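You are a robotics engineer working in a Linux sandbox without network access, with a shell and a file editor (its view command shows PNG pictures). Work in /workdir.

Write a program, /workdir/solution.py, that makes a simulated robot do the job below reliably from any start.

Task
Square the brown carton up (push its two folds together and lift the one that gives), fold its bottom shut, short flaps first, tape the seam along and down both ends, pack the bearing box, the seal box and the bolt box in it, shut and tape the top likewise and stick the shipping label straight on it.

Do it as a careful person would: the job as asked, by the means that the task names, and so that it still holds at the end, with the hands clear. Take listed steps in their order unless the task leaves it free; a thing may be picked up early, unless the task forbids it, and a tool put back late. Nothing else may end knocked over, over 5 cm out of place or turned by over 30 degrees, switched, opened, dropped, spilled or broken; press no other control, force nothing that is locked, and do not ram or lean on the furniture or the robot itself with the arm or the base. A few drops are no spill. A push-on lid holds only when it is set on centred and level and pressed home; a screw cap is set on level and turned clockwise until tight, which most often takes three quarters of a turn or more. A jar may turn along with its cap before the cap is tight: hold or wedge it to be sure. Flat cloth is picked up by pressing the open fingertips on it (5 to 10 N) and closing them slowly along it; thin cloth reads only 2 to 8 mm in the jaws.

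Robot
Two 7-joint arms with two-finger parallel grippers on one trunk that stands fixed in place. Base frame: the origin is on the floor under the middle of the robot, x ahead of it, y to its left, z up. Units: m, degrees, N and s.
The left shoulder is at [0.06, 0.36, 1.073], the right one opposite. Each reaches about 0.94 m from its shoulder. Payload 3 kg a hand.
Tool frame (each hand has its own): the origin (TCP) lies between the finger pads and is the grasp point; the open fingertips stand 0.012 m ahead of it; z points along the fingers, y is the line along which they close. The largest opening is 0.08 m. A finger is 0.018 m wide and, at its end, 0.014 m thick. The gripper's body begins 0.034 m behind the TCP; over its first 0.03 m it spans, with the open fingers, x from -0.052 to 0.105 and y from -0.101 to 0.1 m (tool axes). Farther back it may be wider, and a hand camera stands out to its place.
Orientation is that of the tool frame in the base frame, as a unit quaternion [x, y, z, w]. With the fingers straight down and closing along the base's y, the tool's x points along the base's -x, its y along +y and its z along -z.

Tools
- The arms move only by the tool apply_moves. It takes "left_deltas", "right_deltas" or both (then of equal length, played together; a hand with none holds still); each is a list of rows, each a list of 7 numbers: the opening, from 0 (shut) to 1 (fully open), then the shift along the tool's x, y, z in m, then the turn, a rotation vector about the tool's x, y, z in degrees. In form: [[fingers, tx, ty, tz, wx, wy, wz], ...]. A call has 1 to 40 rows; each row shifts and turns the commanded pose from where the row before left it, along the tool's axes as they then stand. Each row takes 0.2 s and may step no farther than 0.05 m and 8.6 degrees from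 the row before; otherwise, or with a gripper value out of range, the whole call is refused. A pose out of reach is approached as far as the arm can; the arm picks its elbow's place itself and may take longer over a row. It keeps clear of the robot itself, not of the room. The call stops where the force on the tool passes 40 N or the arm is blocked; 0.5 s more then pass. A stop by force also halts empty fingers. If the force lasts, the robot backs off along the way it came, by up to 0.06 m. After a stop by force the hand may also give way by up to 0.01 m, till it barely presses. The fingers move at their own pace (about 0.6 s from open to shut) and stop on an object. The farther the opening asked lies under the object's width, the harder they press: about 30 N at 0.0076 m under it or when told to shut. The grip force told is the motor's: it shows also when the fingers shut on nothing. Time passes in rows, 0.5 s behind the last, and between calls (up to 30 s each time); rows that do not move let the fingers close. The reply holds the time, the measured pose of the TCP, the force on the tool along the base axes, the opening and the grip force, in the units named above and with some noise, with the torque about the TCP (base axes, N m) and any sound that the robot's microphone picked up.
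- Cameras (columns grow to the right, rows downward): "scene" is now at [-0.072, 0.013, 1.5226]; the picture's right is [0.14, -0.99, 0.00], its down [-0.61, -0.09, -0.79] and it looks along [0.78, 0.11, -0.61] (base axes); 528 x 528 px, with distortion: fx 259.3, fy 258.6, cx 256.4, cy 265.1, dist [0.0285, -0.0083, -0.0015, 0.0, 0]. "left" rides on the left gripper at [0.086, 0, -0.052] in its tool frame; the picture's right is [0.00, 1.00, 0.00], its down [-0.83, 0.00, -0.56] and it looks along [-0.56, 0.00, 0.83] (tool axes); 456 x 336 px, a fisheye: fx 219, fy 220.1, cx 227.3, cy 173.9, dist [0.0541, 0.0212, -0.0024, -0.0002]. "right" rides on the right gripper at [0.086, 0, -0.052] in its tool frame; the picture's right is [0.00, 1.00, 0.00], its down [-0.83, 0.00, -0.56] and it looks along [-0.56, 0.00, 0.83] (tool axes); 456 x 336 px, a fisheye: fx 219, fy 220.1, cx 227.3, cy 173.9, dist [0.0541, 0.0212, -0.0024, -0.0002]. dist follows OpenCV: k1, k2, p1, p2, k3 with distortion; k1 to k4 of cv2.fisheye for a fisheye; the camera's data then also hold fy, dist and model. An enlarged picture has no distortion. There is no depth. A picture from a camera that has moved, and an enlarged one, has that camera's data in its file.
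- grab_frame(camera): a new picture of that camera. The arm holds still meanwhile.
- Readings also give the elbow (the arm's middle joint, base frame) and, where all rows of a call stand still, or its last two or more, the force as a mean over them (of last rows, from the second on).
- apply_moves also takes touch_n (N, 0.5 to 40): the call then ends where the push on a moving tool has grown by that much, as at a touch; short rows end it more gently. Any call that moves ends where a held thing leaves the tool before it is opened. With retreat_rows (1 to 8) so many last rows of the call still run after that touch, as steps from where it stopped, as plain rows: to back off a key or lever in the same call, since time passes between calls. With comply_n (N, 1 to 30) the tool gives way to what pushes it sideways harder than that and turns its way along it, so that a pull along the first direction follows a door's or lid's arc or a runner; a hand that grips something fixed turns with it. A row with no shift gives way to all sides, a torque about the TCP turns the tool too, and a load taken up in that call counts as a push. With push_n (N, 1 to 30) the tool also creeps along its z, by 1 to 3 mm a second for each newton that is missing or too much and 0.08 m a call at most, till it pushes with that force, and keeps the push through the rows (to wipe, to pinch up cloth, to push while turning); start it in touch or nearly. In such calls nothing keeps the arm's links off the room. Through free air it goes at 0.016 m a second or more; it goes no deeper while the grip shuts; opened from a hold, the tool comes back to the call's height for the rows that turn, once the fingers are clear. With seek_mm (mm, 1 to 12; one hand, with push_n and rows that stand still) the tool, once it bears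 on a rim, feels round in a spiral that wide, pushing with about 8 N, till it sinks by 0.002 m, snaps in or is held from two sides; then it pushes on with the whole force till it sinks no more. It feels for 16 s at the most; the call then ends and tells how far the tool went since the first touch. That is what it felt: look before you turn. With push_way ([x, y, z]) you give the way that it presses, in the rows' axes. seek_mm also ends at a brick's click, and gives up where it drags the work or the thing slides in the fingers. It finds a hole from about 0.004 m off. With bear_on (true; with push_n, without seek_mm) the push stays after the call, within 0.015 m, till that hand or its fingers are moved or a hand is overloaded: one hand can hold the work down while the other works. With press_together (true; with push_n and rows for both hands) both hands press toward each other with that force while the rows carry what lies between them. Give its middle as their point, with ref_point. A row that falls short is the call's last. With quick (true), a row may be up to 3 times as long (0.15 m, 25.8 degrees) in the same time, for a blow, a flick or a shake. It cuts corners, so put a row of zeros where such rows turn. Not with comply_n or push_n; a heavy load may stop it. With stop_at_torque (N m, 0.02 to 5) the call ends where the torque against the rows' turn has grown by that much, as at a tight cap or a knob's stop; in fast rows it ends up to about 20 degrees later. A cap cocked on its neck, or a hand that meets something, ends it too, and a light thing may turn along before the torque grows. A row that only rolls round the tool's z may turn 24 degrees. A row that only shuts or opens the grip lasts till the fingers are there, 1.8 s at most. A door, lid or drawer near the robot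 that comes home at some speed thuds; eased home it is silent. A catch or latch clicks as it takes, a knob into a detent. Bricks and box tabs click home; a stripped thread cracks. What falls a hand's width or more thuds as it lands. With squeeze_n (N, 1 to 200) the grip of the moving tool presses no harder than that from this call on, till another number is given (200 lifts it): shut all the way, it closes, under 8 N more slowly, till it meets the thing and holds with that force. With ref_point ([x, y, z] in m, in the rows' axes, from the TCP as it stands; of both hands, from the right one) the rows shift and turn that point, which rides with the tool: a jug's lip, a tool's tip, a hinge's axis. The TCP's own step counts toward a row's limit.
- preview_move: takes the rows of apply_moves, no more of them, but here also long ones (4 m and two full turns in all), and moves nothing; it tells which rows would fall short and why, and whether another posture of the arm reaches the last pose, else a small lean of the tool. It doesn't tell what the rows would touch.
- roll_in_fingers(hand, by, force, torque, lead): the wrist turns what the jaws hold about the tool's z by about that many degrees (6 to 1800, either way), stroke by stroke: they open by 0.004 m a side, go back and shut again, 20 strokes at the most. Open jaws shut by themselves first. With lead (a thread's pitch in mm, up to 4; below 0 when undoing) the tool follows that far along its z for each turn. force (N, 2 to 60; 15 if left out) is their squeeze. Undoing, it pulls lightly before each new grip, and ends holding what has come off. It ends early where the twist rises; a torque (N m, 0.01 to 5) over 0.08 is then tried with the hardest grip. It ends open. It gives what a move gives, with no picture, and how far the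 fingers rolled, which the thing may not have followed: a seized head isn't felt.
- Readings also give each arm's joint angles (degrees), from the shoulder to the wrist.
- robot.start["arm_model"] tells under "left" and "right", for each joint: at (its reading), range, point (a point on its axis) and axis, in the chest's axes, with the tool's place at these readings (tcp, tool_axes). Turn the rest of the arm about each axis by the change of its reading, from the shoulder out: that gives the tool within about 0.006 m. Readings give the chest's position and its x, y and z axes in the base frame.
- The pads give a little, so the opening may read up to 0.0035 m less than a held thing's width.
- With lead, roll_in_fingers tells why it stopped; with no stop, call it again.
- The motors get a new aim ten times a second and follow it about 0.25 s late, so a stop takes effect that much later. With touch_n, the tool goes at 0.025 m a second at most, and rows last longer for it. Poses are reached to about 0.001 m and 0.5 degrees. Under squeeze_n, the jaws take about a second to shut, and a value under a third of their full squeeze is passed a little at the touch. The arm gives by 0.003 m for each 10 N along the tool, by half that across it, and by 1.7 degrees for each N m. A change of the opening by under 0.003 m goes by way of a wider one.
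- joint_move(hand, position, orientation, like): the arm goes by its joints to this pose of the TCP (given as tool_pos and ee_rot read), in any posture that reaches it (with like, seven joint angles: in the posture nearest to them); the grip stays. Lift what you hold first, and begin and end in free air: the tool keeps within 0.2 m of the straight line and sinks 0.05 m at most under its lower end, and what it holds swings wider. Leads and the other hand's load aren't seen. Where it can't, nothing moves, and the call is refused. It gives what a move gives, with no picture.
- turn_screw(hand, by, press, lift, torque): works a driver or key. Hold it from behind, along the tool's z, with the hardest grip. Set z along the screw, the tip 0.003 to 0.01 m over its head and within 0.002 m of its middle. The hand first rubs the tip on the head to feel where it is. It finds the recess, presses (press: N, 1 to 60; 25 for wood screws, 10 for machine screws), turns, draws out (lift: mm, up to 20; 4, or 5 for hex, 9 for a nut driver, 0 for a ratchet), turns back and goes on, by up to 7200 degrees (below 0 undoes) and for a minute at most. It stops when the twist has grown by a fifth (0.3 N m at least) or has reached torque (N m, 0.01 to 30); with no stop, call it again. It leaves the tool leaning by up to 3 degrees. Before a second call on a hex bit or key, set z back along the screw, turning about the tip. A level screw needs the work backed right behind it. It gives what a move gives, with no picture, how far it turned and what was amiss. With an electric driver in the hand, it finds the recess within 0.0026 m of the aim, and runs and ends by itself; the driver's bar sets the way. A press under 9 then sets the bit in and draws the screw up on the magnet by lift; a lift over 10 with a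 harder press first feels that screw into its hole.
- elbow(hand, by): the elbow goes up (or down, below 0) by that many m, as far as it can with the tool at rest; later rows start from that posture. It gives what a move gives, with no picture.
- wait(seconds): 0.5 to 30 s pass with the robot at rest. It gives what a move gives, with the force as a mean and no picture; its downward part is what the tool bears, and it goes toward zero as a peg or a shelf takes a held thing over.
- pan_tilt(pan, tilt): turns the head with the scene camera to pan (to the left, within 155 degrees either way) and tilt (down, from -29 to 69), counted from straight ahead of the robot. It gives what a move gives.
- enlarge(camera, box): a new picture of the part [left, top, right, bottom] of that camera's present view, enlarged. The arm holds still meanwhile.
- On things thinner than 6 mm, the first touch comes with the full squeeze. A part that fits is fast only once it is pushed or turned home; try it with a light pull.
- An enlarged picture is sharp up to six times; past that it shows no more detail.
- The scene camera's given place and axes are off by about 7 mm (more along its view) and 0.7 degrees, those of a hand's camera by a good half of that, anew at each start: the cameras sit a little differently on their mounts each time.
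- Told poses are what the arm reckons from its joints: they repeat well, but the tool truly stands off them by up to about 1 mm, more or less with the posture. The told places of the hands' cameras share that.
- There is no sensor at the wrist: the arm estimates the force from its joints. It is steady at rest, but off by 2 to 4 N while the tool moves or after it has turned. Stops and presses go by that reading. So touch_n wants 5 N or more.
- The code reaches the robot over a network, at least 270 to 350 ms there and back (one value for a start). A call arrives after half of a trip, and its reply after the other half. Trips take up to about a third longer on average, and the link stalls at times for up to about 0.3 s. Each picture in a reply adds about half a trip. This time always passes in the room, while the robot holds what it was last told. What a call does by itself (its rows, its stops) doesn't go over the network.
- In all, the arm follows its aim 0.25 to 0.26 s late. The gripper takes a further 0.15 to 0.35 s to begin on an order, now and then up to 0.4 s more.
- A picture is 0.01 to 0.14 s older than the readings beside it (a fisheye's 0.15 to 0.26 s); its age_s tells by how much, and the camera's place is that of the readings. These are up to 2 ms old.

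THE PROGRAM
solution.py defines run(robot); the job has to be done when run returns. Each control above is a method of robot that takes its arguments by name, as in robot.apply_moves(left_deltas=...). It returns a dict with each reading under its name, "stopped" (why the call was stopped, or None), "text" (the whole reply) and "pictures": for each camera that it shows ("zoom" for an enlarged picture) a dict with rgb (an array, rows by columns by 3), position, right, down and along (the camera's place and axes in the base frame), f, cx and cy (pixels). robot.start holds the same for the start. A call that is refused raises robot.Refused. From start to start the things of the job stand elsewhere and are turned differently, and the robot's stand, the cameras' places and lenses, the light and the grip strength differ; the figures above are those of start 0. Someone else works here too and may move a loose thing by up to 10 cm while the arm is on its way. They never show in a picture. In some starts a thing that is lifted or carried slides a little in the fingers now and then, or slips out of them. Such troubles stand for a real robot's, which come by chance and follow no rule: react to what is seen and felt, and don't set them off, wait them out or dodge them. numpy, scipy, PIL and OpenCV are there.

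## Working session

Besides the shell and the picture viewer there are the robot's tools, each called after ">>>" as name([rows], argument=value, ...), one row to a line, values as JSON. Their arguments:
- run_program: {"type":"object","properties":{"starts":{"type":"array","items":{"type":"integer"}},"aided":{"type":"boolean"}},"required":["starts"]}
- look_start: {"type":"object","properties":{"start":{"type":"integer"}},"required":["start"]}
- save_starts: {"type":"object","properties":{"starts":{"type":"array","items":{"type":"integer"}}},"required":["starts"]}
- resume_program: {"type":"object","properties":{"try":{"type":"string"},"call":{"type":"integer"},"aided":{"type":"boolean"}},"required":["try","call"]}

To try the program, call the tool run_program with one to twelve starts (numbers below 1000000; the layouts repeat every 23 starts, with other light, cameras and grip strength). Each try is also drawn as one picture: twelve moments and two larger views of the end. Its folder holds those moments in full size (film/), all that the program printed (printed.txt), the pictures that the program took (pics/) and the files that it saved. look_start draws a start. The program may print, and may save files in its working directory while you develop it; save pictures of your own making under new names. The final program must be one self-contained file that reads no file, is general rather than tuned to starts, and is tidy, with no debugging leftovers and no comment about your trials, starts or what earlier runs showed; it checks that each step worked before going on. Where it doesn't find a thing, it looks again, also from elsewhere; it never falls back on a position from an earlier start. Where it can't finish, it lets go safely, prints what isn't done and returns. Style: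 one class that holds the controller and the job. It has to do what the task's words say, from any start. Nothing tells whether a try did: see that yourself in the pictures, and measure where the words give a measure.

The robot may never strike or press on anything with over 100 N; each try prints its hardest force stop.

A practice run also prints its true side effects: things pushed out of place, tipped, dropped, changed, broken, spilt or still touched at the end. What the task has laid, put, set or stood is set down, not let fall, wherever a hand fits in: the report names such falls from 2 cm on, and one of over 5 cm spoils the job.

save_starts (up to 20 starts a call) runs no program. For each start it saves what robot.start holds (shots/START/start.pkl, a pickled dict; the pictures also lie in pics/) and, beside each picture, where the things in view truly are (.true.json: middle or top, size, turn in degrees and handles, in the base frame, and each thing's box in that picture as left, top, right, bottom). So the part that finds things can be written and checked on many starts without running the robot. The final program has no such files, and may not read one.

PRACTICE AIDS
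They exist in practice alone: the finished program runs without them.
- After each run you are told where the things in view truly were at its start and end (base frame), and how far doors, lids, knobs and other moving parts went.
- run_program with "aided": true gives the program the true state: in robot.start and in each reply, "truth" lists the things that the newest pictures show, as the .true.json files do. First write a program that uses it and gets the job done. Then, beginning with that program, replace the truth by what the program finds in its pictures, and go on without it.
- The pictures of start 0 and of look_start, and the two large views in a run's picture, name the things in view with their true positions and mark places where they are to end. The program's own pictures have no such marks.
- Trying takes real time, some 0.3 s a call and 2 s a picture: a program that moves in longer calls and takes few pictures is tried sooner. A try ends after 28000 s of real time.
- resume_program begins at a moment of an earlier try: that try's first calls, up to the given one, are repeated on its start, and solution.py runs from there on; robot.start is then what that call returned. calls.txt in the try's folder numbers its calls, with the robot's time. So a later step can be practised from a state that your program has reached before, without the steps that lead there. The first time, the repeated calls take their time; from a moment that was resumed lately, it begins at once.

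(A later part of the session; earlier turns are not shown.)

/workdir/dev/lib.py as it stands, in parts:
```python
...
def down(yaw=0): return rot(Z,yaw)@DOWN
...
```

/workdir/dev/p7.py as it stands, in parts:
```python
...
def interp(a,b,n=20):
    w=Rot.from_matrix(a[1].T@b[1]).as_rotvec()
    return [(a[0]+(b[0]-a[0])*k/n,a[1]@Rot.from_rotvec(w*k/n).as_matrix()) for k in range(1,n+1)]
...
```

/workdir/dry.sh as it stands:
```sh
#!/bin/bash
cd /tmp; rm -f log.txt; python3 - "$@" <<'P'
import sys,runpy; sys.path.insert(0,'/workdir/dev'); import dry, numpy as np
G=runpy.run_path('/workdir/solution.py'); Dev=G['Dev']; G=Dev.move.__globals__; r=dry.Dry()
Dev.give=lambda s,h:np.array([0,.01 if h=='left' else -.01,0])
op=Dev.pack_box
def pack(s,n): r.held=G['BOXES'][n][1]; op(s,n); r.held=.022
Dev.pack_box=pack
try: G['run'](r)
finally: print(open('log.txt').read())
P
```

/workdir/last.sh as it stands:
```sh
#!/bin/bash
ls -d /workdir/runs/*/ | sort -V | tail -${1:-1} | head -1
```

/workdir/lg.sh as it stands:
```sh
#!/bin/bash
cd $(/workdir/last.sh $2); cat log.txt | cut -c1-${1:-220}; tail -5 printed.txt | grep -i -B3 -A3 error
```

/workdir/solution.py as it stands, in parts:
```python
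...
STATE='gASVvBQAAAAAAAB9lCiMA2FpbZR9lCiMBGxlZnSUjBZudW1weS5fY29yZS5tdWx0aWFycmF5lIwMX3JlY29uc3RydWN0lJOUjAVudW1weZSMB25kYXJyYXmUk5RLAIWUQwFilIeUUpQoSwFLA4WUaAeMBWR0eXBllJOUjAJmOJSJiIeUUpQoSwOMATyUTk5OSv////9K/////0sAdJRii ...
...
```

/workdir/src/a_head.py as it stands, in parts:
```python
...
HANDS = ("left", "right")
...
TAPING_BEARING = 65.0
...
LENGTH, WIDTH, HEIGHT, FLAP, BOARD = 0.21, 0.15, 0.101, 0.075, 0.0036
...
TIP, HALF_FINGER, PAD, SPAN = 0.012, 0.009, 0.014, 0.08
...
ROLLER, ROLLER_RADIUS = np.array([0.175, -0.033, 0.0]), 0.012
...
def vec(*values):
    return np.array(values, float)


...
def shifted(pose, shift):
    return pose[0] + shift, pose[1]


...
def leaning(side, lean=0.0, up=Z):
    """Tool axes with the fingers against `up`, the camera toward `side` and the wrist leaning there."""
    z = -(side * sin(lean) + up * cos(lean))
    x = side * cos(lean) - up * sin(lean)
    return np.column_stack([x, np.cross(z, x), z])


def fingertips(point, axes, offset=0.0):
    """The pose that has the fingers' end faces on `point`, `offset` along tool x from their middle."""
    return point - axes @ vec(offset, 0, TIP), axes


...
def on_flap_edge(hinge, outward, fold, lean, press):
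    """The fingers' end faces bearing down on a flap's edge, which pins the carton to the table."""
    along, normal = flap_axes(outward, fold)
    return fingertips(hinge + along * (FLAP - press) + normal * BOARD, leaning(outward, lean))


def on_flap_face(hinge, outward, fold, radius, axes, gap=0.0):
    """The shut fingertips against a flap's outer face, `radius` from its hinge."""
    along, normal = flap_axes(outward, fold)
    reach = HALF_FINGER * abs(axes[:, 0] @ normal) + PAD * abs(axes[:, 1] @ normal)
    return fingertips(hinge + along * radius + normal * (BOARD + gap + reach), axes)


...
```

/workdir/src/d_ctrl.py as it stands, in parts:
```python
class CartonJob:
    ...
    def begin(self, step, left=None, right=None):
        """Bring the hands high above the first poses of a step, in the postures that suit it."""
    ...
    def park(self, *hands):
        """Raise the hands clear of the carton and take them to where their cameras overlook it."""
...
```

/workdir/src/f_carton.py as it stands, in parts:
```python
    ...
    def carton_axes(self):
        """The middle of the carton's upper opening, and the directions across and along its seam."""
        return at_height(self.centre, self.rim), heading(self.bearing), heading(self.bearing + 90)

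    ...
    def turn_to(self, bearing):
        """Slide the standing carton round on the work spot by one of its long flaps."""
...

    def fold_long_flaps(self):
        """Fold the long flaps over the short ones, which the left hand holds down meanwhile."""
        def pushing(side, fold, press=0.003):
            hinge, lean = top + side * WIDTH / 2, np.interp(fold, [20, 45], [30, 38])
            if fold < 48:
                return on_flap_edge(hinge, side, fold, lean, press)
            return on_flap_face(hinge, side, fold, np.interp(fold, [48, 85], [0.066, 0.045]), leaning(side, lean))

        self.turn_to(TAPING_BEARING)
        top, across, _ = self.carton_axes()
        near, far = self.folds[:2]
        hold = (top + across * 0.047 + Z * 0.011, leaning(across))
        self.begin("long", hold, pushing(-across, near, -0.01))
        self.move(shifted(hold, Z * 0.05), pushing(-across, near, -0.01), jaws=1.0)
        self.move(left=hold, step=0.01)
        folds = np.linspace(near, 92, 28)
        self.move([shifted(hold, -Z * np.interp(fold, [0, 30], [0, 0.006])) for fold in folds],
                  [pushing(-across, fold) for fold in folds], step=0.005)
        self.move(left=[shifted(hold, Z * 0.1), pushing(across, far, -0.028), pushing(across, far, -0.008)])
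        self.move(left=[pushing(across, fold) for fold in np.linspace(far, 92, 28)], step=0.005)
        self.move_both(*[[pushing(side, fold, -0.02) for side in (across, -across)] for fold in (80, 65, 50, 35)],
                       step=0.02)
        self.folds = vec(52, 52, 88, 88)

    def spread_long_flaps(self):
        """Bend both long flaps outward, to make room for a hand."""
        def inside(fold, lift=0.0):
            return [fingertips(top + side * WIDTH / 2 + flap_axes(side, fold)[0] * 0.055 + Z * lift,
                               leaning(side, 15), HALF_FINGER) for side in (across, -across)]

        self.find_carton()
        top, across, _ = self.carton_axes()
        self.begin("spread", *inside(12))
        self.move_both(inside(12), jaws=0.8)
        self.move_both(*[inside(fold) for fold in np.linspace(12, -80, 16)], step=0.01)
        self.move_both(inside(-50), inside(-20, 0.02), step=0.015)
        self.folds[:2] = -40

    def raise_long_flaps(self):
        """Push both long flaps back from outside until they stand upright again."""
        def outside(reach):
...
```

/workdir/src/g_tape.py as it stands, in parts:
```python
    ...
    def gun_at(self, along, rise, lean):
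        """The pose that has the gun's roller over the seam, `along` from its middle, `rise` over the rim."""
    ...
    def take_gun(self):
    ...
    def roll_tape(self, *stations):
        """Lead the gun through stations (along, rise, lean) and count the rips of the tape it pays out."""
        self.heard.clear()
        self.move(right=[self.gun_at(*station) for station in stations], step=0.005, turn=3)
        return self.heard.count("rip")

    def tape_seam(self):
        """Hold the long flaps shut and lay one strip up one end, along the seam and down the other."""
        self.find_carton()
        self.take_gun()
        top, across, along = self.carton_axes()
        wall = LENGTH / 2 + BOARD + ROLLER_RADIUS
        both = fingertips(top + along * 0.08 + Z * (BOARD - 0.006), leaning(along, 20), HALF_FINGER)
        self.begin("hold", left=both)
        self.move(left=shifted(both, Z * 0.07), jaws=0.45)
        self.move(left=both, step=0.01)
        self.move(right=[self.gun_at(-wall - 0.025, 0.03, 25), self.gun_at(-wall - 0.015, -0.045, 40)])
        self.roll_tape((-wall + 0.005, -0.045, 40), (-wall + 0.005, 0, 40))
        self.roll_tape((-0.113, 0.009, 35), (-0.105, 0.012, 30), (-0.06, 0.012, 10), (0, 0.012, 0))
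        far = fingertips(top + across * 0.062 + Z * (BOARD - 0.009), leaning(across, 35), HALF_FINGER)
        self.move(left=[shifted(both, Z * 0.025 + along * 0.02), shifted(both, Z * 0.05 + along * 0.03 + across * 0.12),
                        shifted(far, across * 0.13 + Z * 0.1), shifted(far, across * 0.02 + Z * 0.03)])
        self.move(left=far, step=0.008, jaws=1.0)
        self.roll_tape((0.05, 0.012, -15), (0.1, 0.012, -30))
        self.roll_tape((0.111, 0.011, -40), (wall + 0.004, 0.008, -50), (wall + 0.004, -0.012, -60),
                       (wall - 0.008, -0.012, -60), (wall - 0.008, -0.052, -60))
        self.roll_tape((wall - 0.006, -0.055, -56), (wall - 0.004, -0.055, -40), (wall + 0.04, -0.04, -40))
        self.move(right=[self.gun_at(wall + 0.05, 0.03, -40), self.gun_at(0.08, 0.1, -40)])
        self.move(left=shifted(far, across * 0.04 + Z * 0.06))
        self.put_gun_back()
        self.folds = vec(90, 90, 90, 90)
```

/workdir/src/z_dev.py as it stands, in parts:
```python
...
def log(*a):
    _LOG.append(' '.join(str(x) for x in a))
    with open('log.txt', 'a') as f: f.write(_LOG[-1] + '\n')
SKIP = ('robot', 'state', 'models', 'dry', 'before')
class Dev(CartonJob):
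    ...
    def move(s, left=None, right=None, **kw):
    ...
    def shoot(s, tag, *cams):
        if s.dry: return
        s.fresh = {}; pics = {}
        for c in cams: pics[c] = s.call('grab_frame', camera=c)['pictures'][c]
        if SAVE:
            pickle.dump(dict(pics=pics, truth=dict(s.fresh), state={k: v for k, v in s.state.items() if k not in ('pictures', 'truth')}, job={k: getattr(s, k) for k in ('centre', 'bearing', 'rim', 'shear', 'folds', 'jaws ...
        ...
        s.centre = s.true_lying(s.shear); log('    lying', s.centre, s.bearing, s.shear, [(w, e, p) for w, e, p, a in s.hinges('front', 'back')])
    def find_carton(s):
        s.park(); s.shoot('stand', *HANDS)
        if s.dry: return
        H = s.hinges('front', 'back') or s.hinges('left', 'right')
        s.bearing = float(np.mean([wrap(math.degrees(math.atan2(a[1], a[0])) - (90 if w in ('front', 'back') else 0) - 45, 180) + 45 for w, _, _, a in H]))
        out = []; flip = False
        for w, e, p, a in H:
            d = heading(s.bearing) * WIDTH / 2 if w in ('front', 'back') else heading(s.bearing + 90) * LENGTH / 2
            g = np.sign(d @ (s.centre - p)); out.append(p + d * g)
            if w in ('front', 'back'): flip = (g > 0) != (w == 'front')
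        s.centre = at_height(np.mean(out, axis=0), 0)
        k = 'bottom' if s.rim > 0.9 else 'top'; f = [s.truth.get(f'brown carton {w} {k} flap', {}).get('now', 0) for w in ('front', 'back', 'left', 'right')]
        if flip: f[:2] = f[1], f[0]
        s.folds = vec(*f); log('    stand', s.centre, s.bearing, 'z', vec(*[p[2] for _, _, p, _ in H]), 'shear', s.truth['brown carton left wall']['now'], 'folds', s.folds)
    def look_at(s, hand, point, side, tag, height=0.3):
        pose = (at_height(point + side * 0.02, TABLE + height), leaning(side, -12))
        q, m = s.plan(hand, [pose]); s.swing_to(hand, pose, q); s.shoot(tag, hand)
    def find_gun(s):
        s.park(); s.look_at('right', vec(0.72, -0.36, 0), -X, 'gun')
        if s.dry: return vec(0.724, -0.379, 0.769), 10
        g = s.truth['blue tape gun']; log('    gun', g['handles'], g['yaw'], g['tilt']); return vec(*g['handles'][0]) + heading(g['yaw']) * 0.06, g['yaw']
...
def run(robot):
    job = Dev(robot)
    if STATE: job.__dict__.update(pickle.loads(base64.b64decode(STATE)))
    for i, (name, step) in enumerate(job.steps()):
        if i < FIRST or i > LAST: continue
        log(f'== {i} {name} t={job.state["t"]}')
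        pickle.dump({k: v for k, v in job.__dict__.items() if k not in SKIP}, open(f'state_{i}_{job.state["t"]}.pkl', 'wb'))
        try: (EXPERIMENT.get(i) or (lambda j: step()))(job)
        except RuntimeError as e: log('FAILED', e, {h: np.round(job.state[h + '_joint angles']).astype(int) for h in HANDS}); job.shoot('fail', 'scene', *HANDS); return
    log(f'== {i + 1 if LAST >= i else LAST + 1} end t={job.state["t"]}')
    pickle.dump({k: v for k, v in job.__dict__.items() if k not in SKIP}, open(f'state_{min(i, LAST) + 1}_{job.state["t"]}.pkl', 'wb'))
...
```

View /workdir/runs/049_start9/film.png

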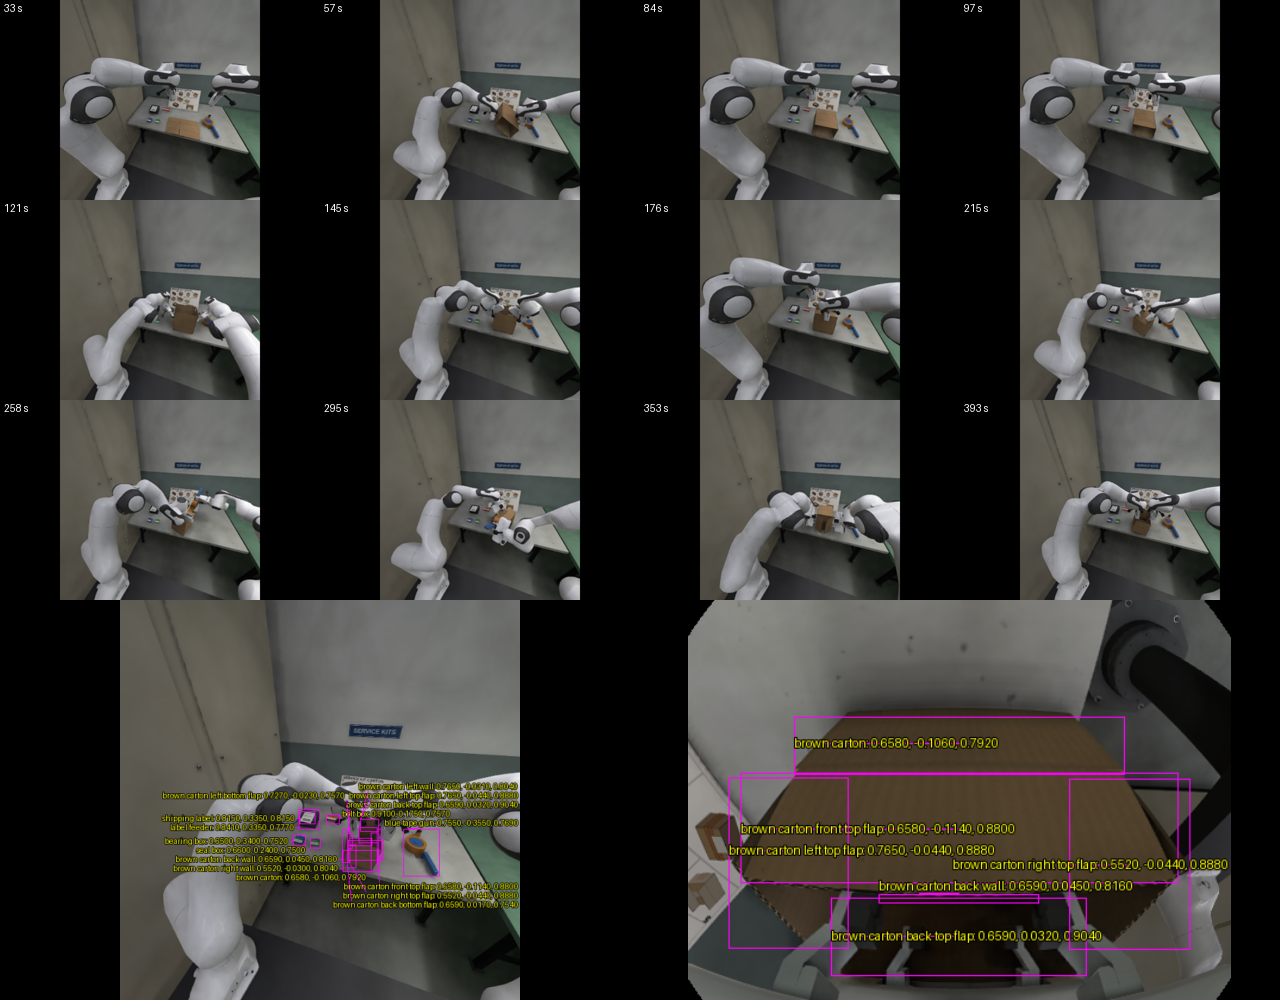

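```bash
cd /workdir; for r in 032; do echo == $r; sed -n '/^def run/,$p' runs/${r}_*/solution.py | cut -c1-260; cut -c1-200 runs/${r}_*/log.txt | tail -22; done; grep -n "def gun_pose" -A8 runs/033*/solution.py; grep -n ROLLER= runs/033*/solution.py; cat runs/049*/calls.txt | sed -n 1,200p | awk '$2>243 && $2<280'; grep -rh "heard" runs/049*/log.txt runs/049*/printed.txt
```

```text
== 032
def run(robot):
    b=B(robot); c=A(0.6637,-0.078,0.866); psi=64; h=hv(psi); t=np.cross(Z,h); zt=0.9165; real=type(robot).__name__!='Dry'
    hz=A(c[0],c[1],zt); b.arms()
    b.go(left=b.pose('left')[0]+Z*0.06+h*0.03,right=b.pose('right')[0]+Z*0.07-h*0.04,v=0.02); chk(b,'free')
    Rh=lean_R(t,20); p,_=tip_pose(hz+t*0.075+Z*(TH-0.005),Rh,(0.009,0))
    b.go(left=[b.pose('left')[0]+Z*0.03,(p+Z*0.1,Rh)],right=(A(0.6,-0.36,1.05),down(10)),gl=0.6); chk(b,'above')
    b.go(left=p,v=0.01); chk(b,'long held')
    if real: b.scene_zoom(c+Z*0.05,60)
    b.upd(robot.elbow(hand='right',by=0.1))
    R=down(10); Hd=A(0.665,-0.389,0.769)-R[:,0]*0.060
    b.go(right=[(Hd+A(0,0,0.12),R)],gr=0.7)
    b.go(right=(Hd,R),v=0.015); b.grip('right',0); b.go(right=[Hd+A(0,0,0.005),Hd+A(0,0,0.02),Hd+A(0,0,0.1)],v=0.01); chk(b,'picked')
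    G=lambda s,z,f:gun_pose(hz+t*s+Z*z,-Z,-h,f)
    R1=G(0,0,-90)[1]
    b.go(right=(A(0.70,-0.32,1.03),R1),v=0.015,w=5); chk(b,'rolled')
    b.go(right=[(A(0.72,-0.28,1.08),G(0,0,-45)[1]),(A(0.74,-0.24,1.08),G(0,0,0)[1]),G(-0.15,-0.045,40)]); chk(b,'upright')
    if real: b.scene_zoom(c+Z*0.05-t*0.12,70); b.frame_('right')
    else:
      K=A([-0.15,-0.045,40],[-0.12,-0.045,40],[-0.12,0,40],[-0.11,0.012,30],[0,0.012,0],[0.04,0.012,0])
      for k in K: b.go(right=G(*k)); chk(b,str(k))
      b.go(left=(A(0.6,0.3,1.1),down(-10)))
      for k in A([0.11,0.012,-30],[0.12,0,-40],[0.12,-0.06,-60],[0.13,-0.06,-30]): b.go(right=G(*k)); chk(b,str(k))
     l q[  2  51  44  76 -22  63 -73] el[0.3401 0.2931 1.227 ] r q[-33  32  57 126  24   9 -74] el[ 0.2699 -0.4158  1.3171]
free t 196.0 | l p[ 0.6809 -0.0397  1.0038] e[-0.7 -0.8 -2.3] F[-2.9  6.2  3.3] o0.08 | r p[ 0.6279 -0.1473  1.0003] e[-0.4  0.4 -3.4] F[0.7 1.4 4.7] o0.08
    walls 88.3 88.3 bot LRFB [88.3, 87.6, 52.0, 37.6] top [0.0, 0.0, 2.0, 0.1] [[0.63, -0.15, 0.866], -26.0, 90]
above t 201.1 | l p[ 0.5997 -0.0474  1.0273] e[-0.5 -0.4 -2.2] F[0.3 2.2 2.4] o0.0478 | r p[ 0.6008 -0.3598  1.0467] e[ 0.8  0.2 -3.3] F[-0.7  1.   3.4] o0.08
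    walls 88.3 88.3 bot LRFB [88.3, 87.6, 52.0, 37.6] top [0.0, 0.0, 2.0, 0.1] [[0.63, -0.15, 0.866], -26.0, 90]
long held t 204.0 | l p[ 0.599  -0.0502  0.9389] e[-1.2 -3.2  9.4] F[-1.7  5.1 22.2] o0.049 | r p[ 0.6002 -0.3598  1.0472] e[ 0.2  0.2 -2.8] F[-3.  -0.1  2.9] o0.08
    walls 89.8 89.8 bot LRFB [89.4, 89.4, 75.3, 86.0] top [0.0, 0.0, 1.7, -0.2] [[0.643, -0.129, 0.866], -28.0, 90]
picked t 216.1 | l p[ 0.5993 -0.05    0.9378] e[-0.9 -3.   8.3] F[-2.  4. 19.] o0.049 | r p[ 0.7237 -0.3783  0.8662] e[-0.4  0.3 -2.8] F[ 1.7  0.8 -2.3] o0.022
    walls 89.8 89.8 bot LRFB [89.5, 89.4, 77.7, 86.9] top [0.0, 0.0, 1.9, -0.3] [[0.643, -0.129, 0.866], -28.0, 90]
rolled t 221.0 | l p[ 0.5993 -0.0501  0.9376] e[-0.9 -3.1  8.1] F[-1.8  3.3 20.2] o0.049 | r p[ 0.6998 -0.3201  1.0273] e[-0.2 -0.1 -2.7] F[-5.4  0.2  1.6] o0.022
    walls 89.8 89.8 bot LRFB [89.5, 89.4, 78.1, 87.1] top [0.0, 0.0, 2.0, -0.3] [[0.643, -0.129, 0.866], -28.0, 90]
upright t 225.6 | l p[ 0.5994 -0.05    0.9377] e[-0.8 -3.   8.2] F[-2.2  3.2 18.1] o0.049 | r p[ 0.9225 -0.2031  0.9822] e[ 0.2  1.  -2.1] F[-6.1  0.  -4.5] o0.022
    walls 89.7 89.8 bot LRFB [89.5, 89.4, 78.4, 87.1] top [0.0, 0.0, 2.0, -0.1] [[0.643, -0.129, 0.866], -28.0, 90]
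143:def gun_pose(c,n,w,th):
144-    """roller centre c, n: direction into the surface, w: from gun toward wrist, th: lean"""
145-    u=rot(w,-th)@unit(n); v=np.cross(w,u); R=np.column_stack([-u,v,-np.asarray(w,float)])
146-    return np.asarray(c,float)-R@ROLLER,R
147-def pick_gun(b,H0=A(0.665,-0.389,0.769),yaw=10):
148-    for k in range(3):
149-        R=down(yaw); H=H0-R[:,0]*0.055
150-        b.go(right=[(H+A(0,0,0.12),R)],gr=1)
151-        b.go(right=(H,R),v=0.015); b.grip('right',0); b.go(right=H+A(0,0,0.2),v=0.03)
142:ROLLER=A(-0.175,-0.033,0)
99 244.7 s apply_moves
100 245.1 s grab_frame
101 247.6 s joint_move
102 249.8 s apply_moves
103 252.1 s apply_moves
104 254.7 s apply_moves
105 258.2 s apply_moves
106 267.1 s apply_moves
107 270.0 s apply_moves
108 275.1 s apply_moves
109 277.4 s apply_moves
```

```bash
cd /workdir; cat > exp/x3.py <<'P'
def x3(s):
    s.centre=vec(0.6615,-0.068,0); s.bearing=64.46; s.gun_hold=(np.zeros(3), leaning(-X).T); s.jaws={'left':0.45,'right':0.0}; s.parked=set()
    top, across, along = s.carton_axes(); wall = LENGTH / 2 + BOARD + ROLLER_RADIUS
    s.aim['left']=fingertips(top + along * 0.08 + Z * (BOARD - 0.006), leaning(along, 20), HALF_FINGER); s.aim['right']=s.gun_at(-wall - 0.015, -0.045, 40)
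    def T():
        log('     ',[(k[13:],t.get('pivot')) for k,t in s.truth.items() if k in('brown carton front bottom flap','brown carton back bottom flap','brown carton left bottom flap','brown carton right bottom flap')])
    T()
    for d in (-0.004,0,0.003,0.006,0.009): log('d',d); s.roll_tape((-wall+d,-0.045,40))
    T()
    for z in (-0.035,-0.02,-0.005,-0.035,-0.06,-0.045): log('z',z); s.roll_tape((-wall+0.008,z,40))
    s.shoot('x','scene','right')
EXPERIMENT={6:x3}
P
./build.py --from 49 6 --to 6 --nosave --exp exp/x3.py
```

```text
resume 049_start9 call ['86', '216.6', 's', 'apply_moves']
```

>>> resume_program(try="049_start9", call=104, aided=true)

```text
start 9: the program ran to its end; ended at 272 s after 13 calls; force stops 0; side effects: pk carton back bottom is still touched; pk carton front bottom is still touched; pk gun is still touched; picture: runs/050_start9/film.png
truly, at the start (base frame, m): bearing box middle [0.65, 0.34, 0.752], turned -93.0 degrees; brown carton inside top [0.685, 0.06, 0.818], turned -90.0 degrees; seal box middle [0.66, 0.24, 0.75], turned -86.0 degrees; bolt box middle [0.91, 0.175, 0.757], turned -93.0 degrees; shipping label middle [0.815, 0.335, 0.815], turned -90.0 degrees; brown carton back bottom flap middle [0.641, -0.09, 0.751], turned to 0.0 degrees (shut 90.0, open 0.0); brown carton right bottom flap middle [0.645, -0.12, 0.744], turned to -0.0 degrees (shut 90.0, open 0.0); brown carton front bottom flap middle [0.641, 0.06, 0.742], turned to 0.0 degrees (shut 90.0, open 0.0); brown carton left bottom flap middle [0.645, 0.09, 0.748], turned to 0.0 degrees (shut 90.0, open 0.0); brown carton back wall middle [0.73, -0.09, 0.751], turned to 178.0 degrees (shut 90.0, open 0.0); brown carton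 left wall middle [0.73, 0.09, 0.748], turned to 2.0 degrees (shut 90.0, open 0.0); brown carton back top flap middle [0.819, -0.09, 0.751], turned to 0.0 degrees (shut 90.0, open 0.0); brown carton front top flap middle [0.819, 0.06, 0.742], turned to 0.0 degrees (shut 90.0, open 0.0); brown carton left top flap middle [0.815, 0.09, 0.748], turned to 0.0 degrees (shut 90.0, open 0.0); blue tape gun middle [0.754, -0.356, 0.769], turned 10.0 degrees
truly, at the end (base frame, m): brown carton middle [0.632, -0.119, 0.866], turned -26.0 degrees; bearing box middle [0.65, 0.34, 0.752], turned -93.0 degrees; brown carton inside top [0.665, -0.05, 0.911], turned -26.0 degrees; seal box middle [0.66, 0.24, 0.75], turned -86.0 degrees; bolt box middle [0.91, 0.175, 0.757], turned -93.0 degrees; shipping label middle [0.815, 0.335, 0.815], turned -90.0 degrees; brown carton left bottom flap middle [0.606, -0.023, 0.913], turned to 89.7 degrees (shut 90.0, open 0.0); blue tape gun middle [0.882, -0.174, 0.947], turned 154.0 degrees; brown carton front bottom flap middle [0.649, -0.085, 0.917], turned to 89.8 degrees (shut 90.0, open 0.0); brown carton left wall middle [0.572, -0.005, 0.866], turned to 87.5 degrees (shut 90.0, open 0.0); brown carton back bottom flap middle [0.688, -0.018, 0.917], turned to 90.0 degrees (shut 90.0, open 0.0); brown carton back wall middle [0.704, 0.017, 0.866], turned to 92.5 degrees (shut 90.0, open 0.0); brown carton left top flap middle [0.572, -0.005, 0.781], turned to 0.0 degrees (shut 90.0, open 0.0); brown carton front top flap middle [0.633, -0.118, 0.778], turned to 1.6 degrees (shut 90.0, open 0.0); brown carton right wall middle [0.765, -0.097, 0.866], turned to 87.5 degrees (shut 90.0, open 0.0); leaflet middle [1.099, -0.045, 0.873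], turned -90.0 degrees
truly, parts that move: brown carton back bottom flap turns from 90 (shut) to 0 (open) degrees: 0 at the start, -0.2 to 90 on the way, 90 at the end; brown carton right bottom flap turns from 90 (shut) to 0 (open) degrees: -0 at the start, -0 to 94.4 on the way, 89.7 at the end; brown carton front bottom flap turns from 90 (shut) to 0 (open) degrees: 0 at the start, -0.1 to 89.8 on the way, 89.8 at the end; brown carton left bottom flap turns from 90 (shut) to 0 (open) degrees: 0 at the start, 0 to 95 on the way, 89.7 at the end; brown carton back wall turns from 90 (shut) to 0 (open) degrees: 178 at the start, 90.3 to 178 on the way, 92.5 at the end; brown carton left wall turns from 90 (shut) to 0 (open) degrees: 2 at the start, 2 to 89.7 on the way, 87.5 at the end; brown carton back top flap turns from 90 (shut) to 0 (open) degrees: 0 at the start, 0 to 0 on the way, 0 at the end; brown carton front top flap turns from 90 (shut) to 0 (open) degrees: 0 at the start, 0 to 2.6 on the way, 1.6 at the end
```

```bash
cd /workdir; ./lg.sh 230
```

```text
== 6 taping the bottom t=254.7
      [('back bottom flap', [0.697, 0.0, 0.917]), ('right bottom flap', [0.758, -0.114, 0.913]), ('front bottom flap', [0.626, -0.136, 0.917]), ('left bottom flap', [0.565, -0.022, 0.913])]
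d -0.004
  x3:947               t256 | r [ 899 -180  985] e[0.4 0.7 0.5] F[-6 -1 -3] o22 w87.5[89.7,90.0,89.7,89.7]
d 0
  x3:947               t257 | r [ 895 -179  985] e[ 0.2 -0.   0.4] F[-6 -1 -4] o22 w87.5[89.7,90.0,89.7,89.7]
d 0.003
  x3:947               t258 | r [ 893 -179  985] e[ 0.9 -1.1  0.5] F[-3 -2 -5] o22 w87.5[89.7,90.0,89.7,89.7]
d 0.006
  x3:947               t260 | r [ 891 -178  986] e[ 2.  -1.5  1.2] F[ 0 -3 -5] o22 w87.5[89.7,90.0,89.7,89.7]
d 0.009
  x3:947               t260 | r [ 889 -177  985] e[ 2.2 -1.9  1. ] F[ 0 -4 -4] o22 w87.5[89.7,90.0,89.7,89.7]
      [('back bottom flap', [0.705, 0.016, 0.917]), ('right bottom flap', [0.765, -0.098, 0.913]), ('front bottom flap', [0.632, -0.119, 0.917]), ('left bottom flap', [0.572, -0.005, 0.913])]
z -0.035
  x3:949               t262 | r [ 889 -177  995] e[ 1.3 -0.9  0.7] F[-1 -2 -3] o22 w87.5[89.7,90.0,89.7,89.7]
z -0.02
  x3:949               t264 | r [ 888 -178 1010] e[ 0.7 -1.6  0.2] F[-2 -1 -2] o22 w87.5[89.7,90.0,89.7,89.7]
z -0.005
  x3:949               t265 | r [ 889 -177 1024] e[ 1.2 -0.9 -0. ] F[-2 -4 -6] o22 w87.5[89.8,90.0,89.7,89.7]
z -0.035
  x3:949               t267 | r [ 888 -177  995] e[ 1.1 -1.3  0.8] F[-2 -2 -4] o22 w87.5[89.8,90.0,89.7,89.7]
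z -0.06
  x3:949               t269 | r [ 889 -177  970] e[ 1.5 -1.1  0.7] F[-3 -3 -4] o22 w87.5[89.8,90.0,89.7,89.7]
z -0.045
  x3:949               t270 | r [ 888 -177  985] e[ 0.9 -1.1  0.4] F[-3 -3 -4] o22 w87.5[89.8,90.0,89.7,89.7]
== 7 end t=270.4
```

```bash
cd /workdir; python3 - <<'P'
s=open('src/f_carton.py').read()
old=s[s.index("    def fold_long_flaps(self):"):s.index("    def spread_long_flaps")]
new='''    def fold_long_flaps(self):
        """Fold the long flaps over the short ones, and end with the left hand holding both down.

        One hand always pins the carton, or the other would push it over the table.
        """
        def pushing(hand, fold, gap=0.0):
            side, offset = (across, 0.0) if hand == "left" else (-across, -0.045)
            hinge, lean = top + side * WIDTH / 2 + along * offset, np.interp(fold, [20, 45], [30, 38])
            if fold < 48:
                return on_flap_edge(hinge, side, fold, lean, 0.003 - gap)
            radius = np.interp(fold, [48, 85], [0.066, 0.045])
            return on_flap_face(hinge, side, fold, radius, leaning(side, lean), gap)

        self.turn_to(TAPING_BEARING)
        top, across, along = self.carton_axes()
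        near, far = self.folds[:2]
        hold = (top + across * 0.047 + Z * 0.011, leaning(across))
        self.begin("long", hold, pushing("right", near, 0.013))
        self.jaws.update(left=1.0, right=0.6)
        self.move(shifted(hold, Z * 0.05), pushing("right", near, 0.013))
        self.move(left=hold, step=0.01)
        folds = np.linspace(near, 92, 28)
        self.move([shifted(hold, -Z * np.interp(fold, [0, 30], [0, 0.006])) for fold in folds],
                  [pushing("right", fold, np.interp(fold, [80, 92], [0, -0.005])) for fold in folds], step=0.005)
        self.move(left=[shifted(hold, Z * 0.1), pushing("left", far, 0.03), pushing("left", far, 0.011)])
        self.move(left=[pushing("left", fold) for fold in np.linspace(far, 92, 28)], step=0.005)
        self.move(left=[pushing("left", fold, 0.02) for fold in (80, 65, 50, 35)], step=0.02)
        both = self.holding_seam()
        self.move(left=[shifted(both, Z * 0.13 + across * 0.06 + along * 0.03), shifted(both, Z * 0.07 + across * 0.02)],
                  jaws=0.45)
        self.move(left=[shifted(both, Z * 0.03 + across * 0.005), both], step=0.006)
        self.move(right=shifted(self.aim["right"], Z * 0.06 - across * 0.05 - along * 0.02), step=0.02)
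        self.folds = vec(90, 90, 90, 90)

    def holding_seam(self):
        """The left hand's pose with one finger on each long flap, where the tape comes last."""
        top, _, along = self.carton_axes()
        return fingertips(top + along * 0.08 + Z * (BOARD - 0.006), leaning(along, 20), HALF_FINGER)

'''
open('src/f_carton.py','w').write(s.replace(old,new))
s=open('src/g_tape.py').read()
old=s[s.index("        self.find_carton()\n        self.take_gun()"):s.index("        self.move(right=[self.gun_at(-wall - 0.025")]
new='''        both = self.aim["left"]
        self.find_carton("right")
        self.take_gun()
        top, across, along = self.carton_axes()
        wall = LENGTH / 2 + BOARD + ROLLER_RADIUS
'''
open('src/g_tape.py','w').write(s.replace(old,new))
s=open('src/z_dev.py').read()
s=s.replace("""    def find_carton(s):
        s.park(); s.shoot('stand', *HANDS)""","""    def find_carton(s, *hands):
        s.park(*hands); s.shoot('stand', *(hands or HANDS))""")
s=s.replace("s.park(); s.look_at('right'","s.look_at('right'").replace("'dry', 'before')","'dry', 'before', 'truth', 'fresh')")
s=s.replace("job.__dict__.update(pickle.loads(base64.b64decode(STATE)))","job.__dict__.update({k: v for k, v in pickle.loads(base64.b64decode(STATE)).items() if k not in SKIP})")
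open('src/z_dev.py','w').write(s)
P
sed -i '/"hold": ((14, 9, 24/d' src/a_head.py
./build.py;  ./dry.sh | grep -E "HANDS|long_flap|tape_seam|FAIL|rror" | cut -c1-170; ./build.py --from 48 5 --nosave
```

```text
      HANDS fold_short_fla:537 25
      HANDS fold_short_fla:539 25
      HANDS fold_long_flap:564 12
      HANDS fold_long_flap:566 20
      HANDS fold_long_flap:570 22
      HANDS fold_long_flap:572 14
fold_long_flap:572   marg L56(j6) R56(j6) q4 117/114 q6 23/23 ely 0.29 gap 3 err 0 | [18,23,18,117,-26,23,31] [0,26,21,114,52,23,-93] hh 14
      HANDS fold_long_flap:573 19
fold_long_flap:573   marg L56(j6) R57(j4) q4 117/115 q6 23/25 ely 0.27 gap 7 err 0 | [18,23,18,117,-26,23,31] [-4,17,19,117,50,32,-91] hh 49
tape_seam:664        marg L56(j6) R18(j7) q4 117/58 q6 23/35 ely 0.27 gap 169 err 0 | [18,23,18,117,-26,23,31] [-23,74,54,58,55,44,101] hh inf
tape_seam:665        marg L56(j6) R18(j7) q4 117/61 q6 23/41 ely 0.27 gap 197 err 0 | [18,23,18,117,-26,23,31] [-27,68,57,68,58,41,101] hh inf
      HANDS tape_seam:666 17
tape_seam:666        marg L56(j6) R20(j7) q4 117/69 q6 23/13 ely 0.27 gap 32 err 0 | [18,23,18,117,-26,23,31] [-52,62,89,113,84,13,30] hh 17
      HANDS tape_seam:668 20
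tape_seam:672        marg L47(j2) R14(j5) q4 83/135 q6 57/27 ely 0.35 gap 139 err 0 | [-11,52,46,83,0,57,-92] [-38,27,75,146,146,55,-69] hh inf
tape_seam:674        marg L47(j2) R16(j5) q4 83/142 q6 57/45 ely 0.35 gap 132 err 0 | [-11,52,46,83,0,57,-92] [-53,30,92,146,148,46,-49] hh inf
tape_seam:675        marg L47(j2) R11(j5) q4 83/131 q6 57/20 ely 0.35 gap 160 err 0 | [-11,52,46,83,0,57,-92] [-66,41,109,131,138,20,-39] hh inf
      HANDS fold_short_fla:537 25
      HANDS fold_short_fla:539 25
      HANDS fold_long_flap:564 12
      HANDS fold_long_flap:566 20
      HANDS fold_long_flap:570 22
      HANDS fold_long_flap:572 14
fold_long_flap:572   marg L47(j6) R50(j6) q4 117/112 q6 14/17 ely 0.26 gap 3 err 0 | [31,31,4,117,-21,14,29] [-2,35,25,112,56,17,-102] hh 14
      HANDS fold_long_flap:573 19
fold_long_flap:573   marg L47(j6) R51(j6) q4 117/113 q6 14/18 ely 0.23 gap 7 err 0 | [31,31,4,117,-21,14,29] [-6,25,23,117,54,25,-100] hh 49
tape_seam:664        marg L47(j6) R19(j2) q4 117/51 q6 14/41 ely 0.23 gap 197 err 0 | [31,31,4,117,-21,14,29] [-18,80,47,51,60,49,97] hh inf
tape_seam:665        marg L47(j6) R20(j2) q4 117/54 q6 14/45 ely 0.23 gap 198 err 0 | [31,31,4,117,-21,14,29] [-23,72,50,64,64,45,94] hh inf
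      HANDS tape_seam:666 17
      HANDS tape_seam:668 20
tape_seam:672        marg L36(j2) R19(j5) q4 82/136 q6 52/36 ely 0.37 gap 139 err 0 | [-13,63,50,82,-10,52,-90] [-28,42,60,143,141,57,-80] hh inf
tape_seam:675        marg L36(j2) R14(j5) q4 82/135 q6 52/29 ely 0.37 gap 165 err 0 | [-13,63,50,82,-10,52,-90] [-61,40,98,135,137,29,-43] hh inf
resume 048_start9 call ['61', '161.1', 's', 'apply_moves']
```

>>> resume_program(try="048_start9", call=61, aided=true)

```text
start 9: the program ran to its end; ended at 693 s after 232 calls; force stops 0; side effects: none; picture: runs/051_start9/film.png
truly, at the start (base frame, m): bearing box middle [0.65, 0.34, 0.752], turned -93.0 degrees; brown carton inside top [0.685, 0.06, 0.818], turned -90.0 degrees; seal box middle [0.66, 0.24, 0.75], turned -86.0 degrees; bolt box middle [0.91, 0.175, 0.757], turned -93.0 degrees; shipping label middle [0.815, 0.335, 0.815], turned -90.0 degrees; brown carton back bottom flap middle [0.641, -0.09, 0.751], turned to 0.0 degrees (shut 90.0, open 0.0); brown carton right bottom flap middle [0.645, -0.12, 0.744], turned to -0.0 degrees (shut 90.0, open 0.0); brown carton front bottom flap middle [0.641, 0.06, 0.742], turned to 0.0 degrees (shut 90.0, open 0.0); brown carton left bottom flap middle [0.645, 0.09, 0.748], turned to 0.0 degrees (shut 90.0, open 0.0); brown carton back wall middle [0.73, -0.09, 0.751], turned to 178.0 degrees (shut 90.0, open 0.0); brown carton left wall middle [0.73, 0.09, 0.748], turned to 2.0 degrees (shut 90.0, open 0.0); brown carton back top flap middle [0.819, -0.09, 0.751], turned to 0.0 degrees (shut 90.0, open 0.0); brown carton front top flap middle [0.819, 0.06, 0.742], turned to 0.0 degrees (shut 90.0, open 0.0); brown carton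 left top flap middle [0.815, 0.09, 0.748], turned to 0.0 degrees (shut 90.0, open 0.0); blue tape gun middle [0.754, -0.356, 0.769], turned 10.0 degrees
truly, at the end (base frame, m): brown carton middle [0.7, -0.097, 0.793], turned 119.0 degrees; bearing box middle [0.772, -0.054, 0.755], turned -150.0 degrees; bolt box middle [0.779, -0.051, 0.804], turned -150.0 degrees; shipping label middle [0.815, 0.335, 0.815], turned -90.0 degrees; brown carton front top flap middle [0.687, -0.104, 0.878], turned to -22.8 degrees (shut 90.0, open 0.0); brown carton left top flap middle [0.8, -0.121, 0.857], turned to 62.9 degrees (shut 90.0, open 0.0); brown carton right top flap middle [0.731, 0.008, 0.855], turned to 64.9 degrees (shut 90.0, open 0.0); brown carton front bottom flap middle [0.733, -0.078, 0.742], turned to 89.9 degrees (shut 90.0, open 0.0); brown carton right wall middle [0.713, 0.037, 0.792], turned to 87.5 degrees (shut 90.0, open 0.0); brown carton left wall middle [0.818, -0.15, 0.792], turned to 87.5 degrees (shut 90.0, open 0.0); brown carton left bottom flap middle [0.798, -0.117, 0.746], turned to 89.7 degrees (shut 90.0, open 0.0); brown carton right bottom flap middle [0.733, 0.004, 0.746], turned to 89.7 degrees (shut 90.0, open 0.0); brown carton back top flap middle [0.841, -0.011, 0.88], turned to -16.8 degrees (shut 90.0, open 0.0); brown carton back wall middle [0.831, -0.016, 0.792], turned to 92.5 degrees (shut 90.0, open 0.0); blue tape gun middle [0.755, -0.356, 0.769], turned 10.0 degrees
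truly, parts that move: brown carton back bottom flap turns from 90 (shut) to 0 (open) degrees: 0 at the start, -0.1 to 90.3 on the way, 89.9 at the end; brown carton right bottom flap turns from 90 (shut) to 0 (open) degrees: -0 at the start, -0 to 94.3 on the way, 89.7 at the end; brown carton front bottom flap turns from 90 (shut) to 0 (open) degrees: 0 at the start, -0.1 to 90.4 on the way, 89.9 at the end; brown carton left bottom flap turns from 90 (shut) to 0 (open) degrees: 0 at the start, 0 to 95 on the way, 89.7 at the end; brown carton back wall turns from 90 (shut) to 0 (open) degrees: 178 at the start, 90.3 to 178 on the way, 92.5 at the end; brown carton left wall turns from 90 (shut) to 0 (open) degrees: 2 at the start, 2 to 89.7 on the way, 87.5 at the end; brown carton back top flap turns from 90 (shut) to 0 (open) degrees: 0 at the start, -78.1 to 0.7 on the way, -16.8 at the end; brown carton front top flap turns from 90 (shut) to 0 (open) degrees: 0 at the start, -78.2 to 3.2 on the way, -22.8 at the end
```

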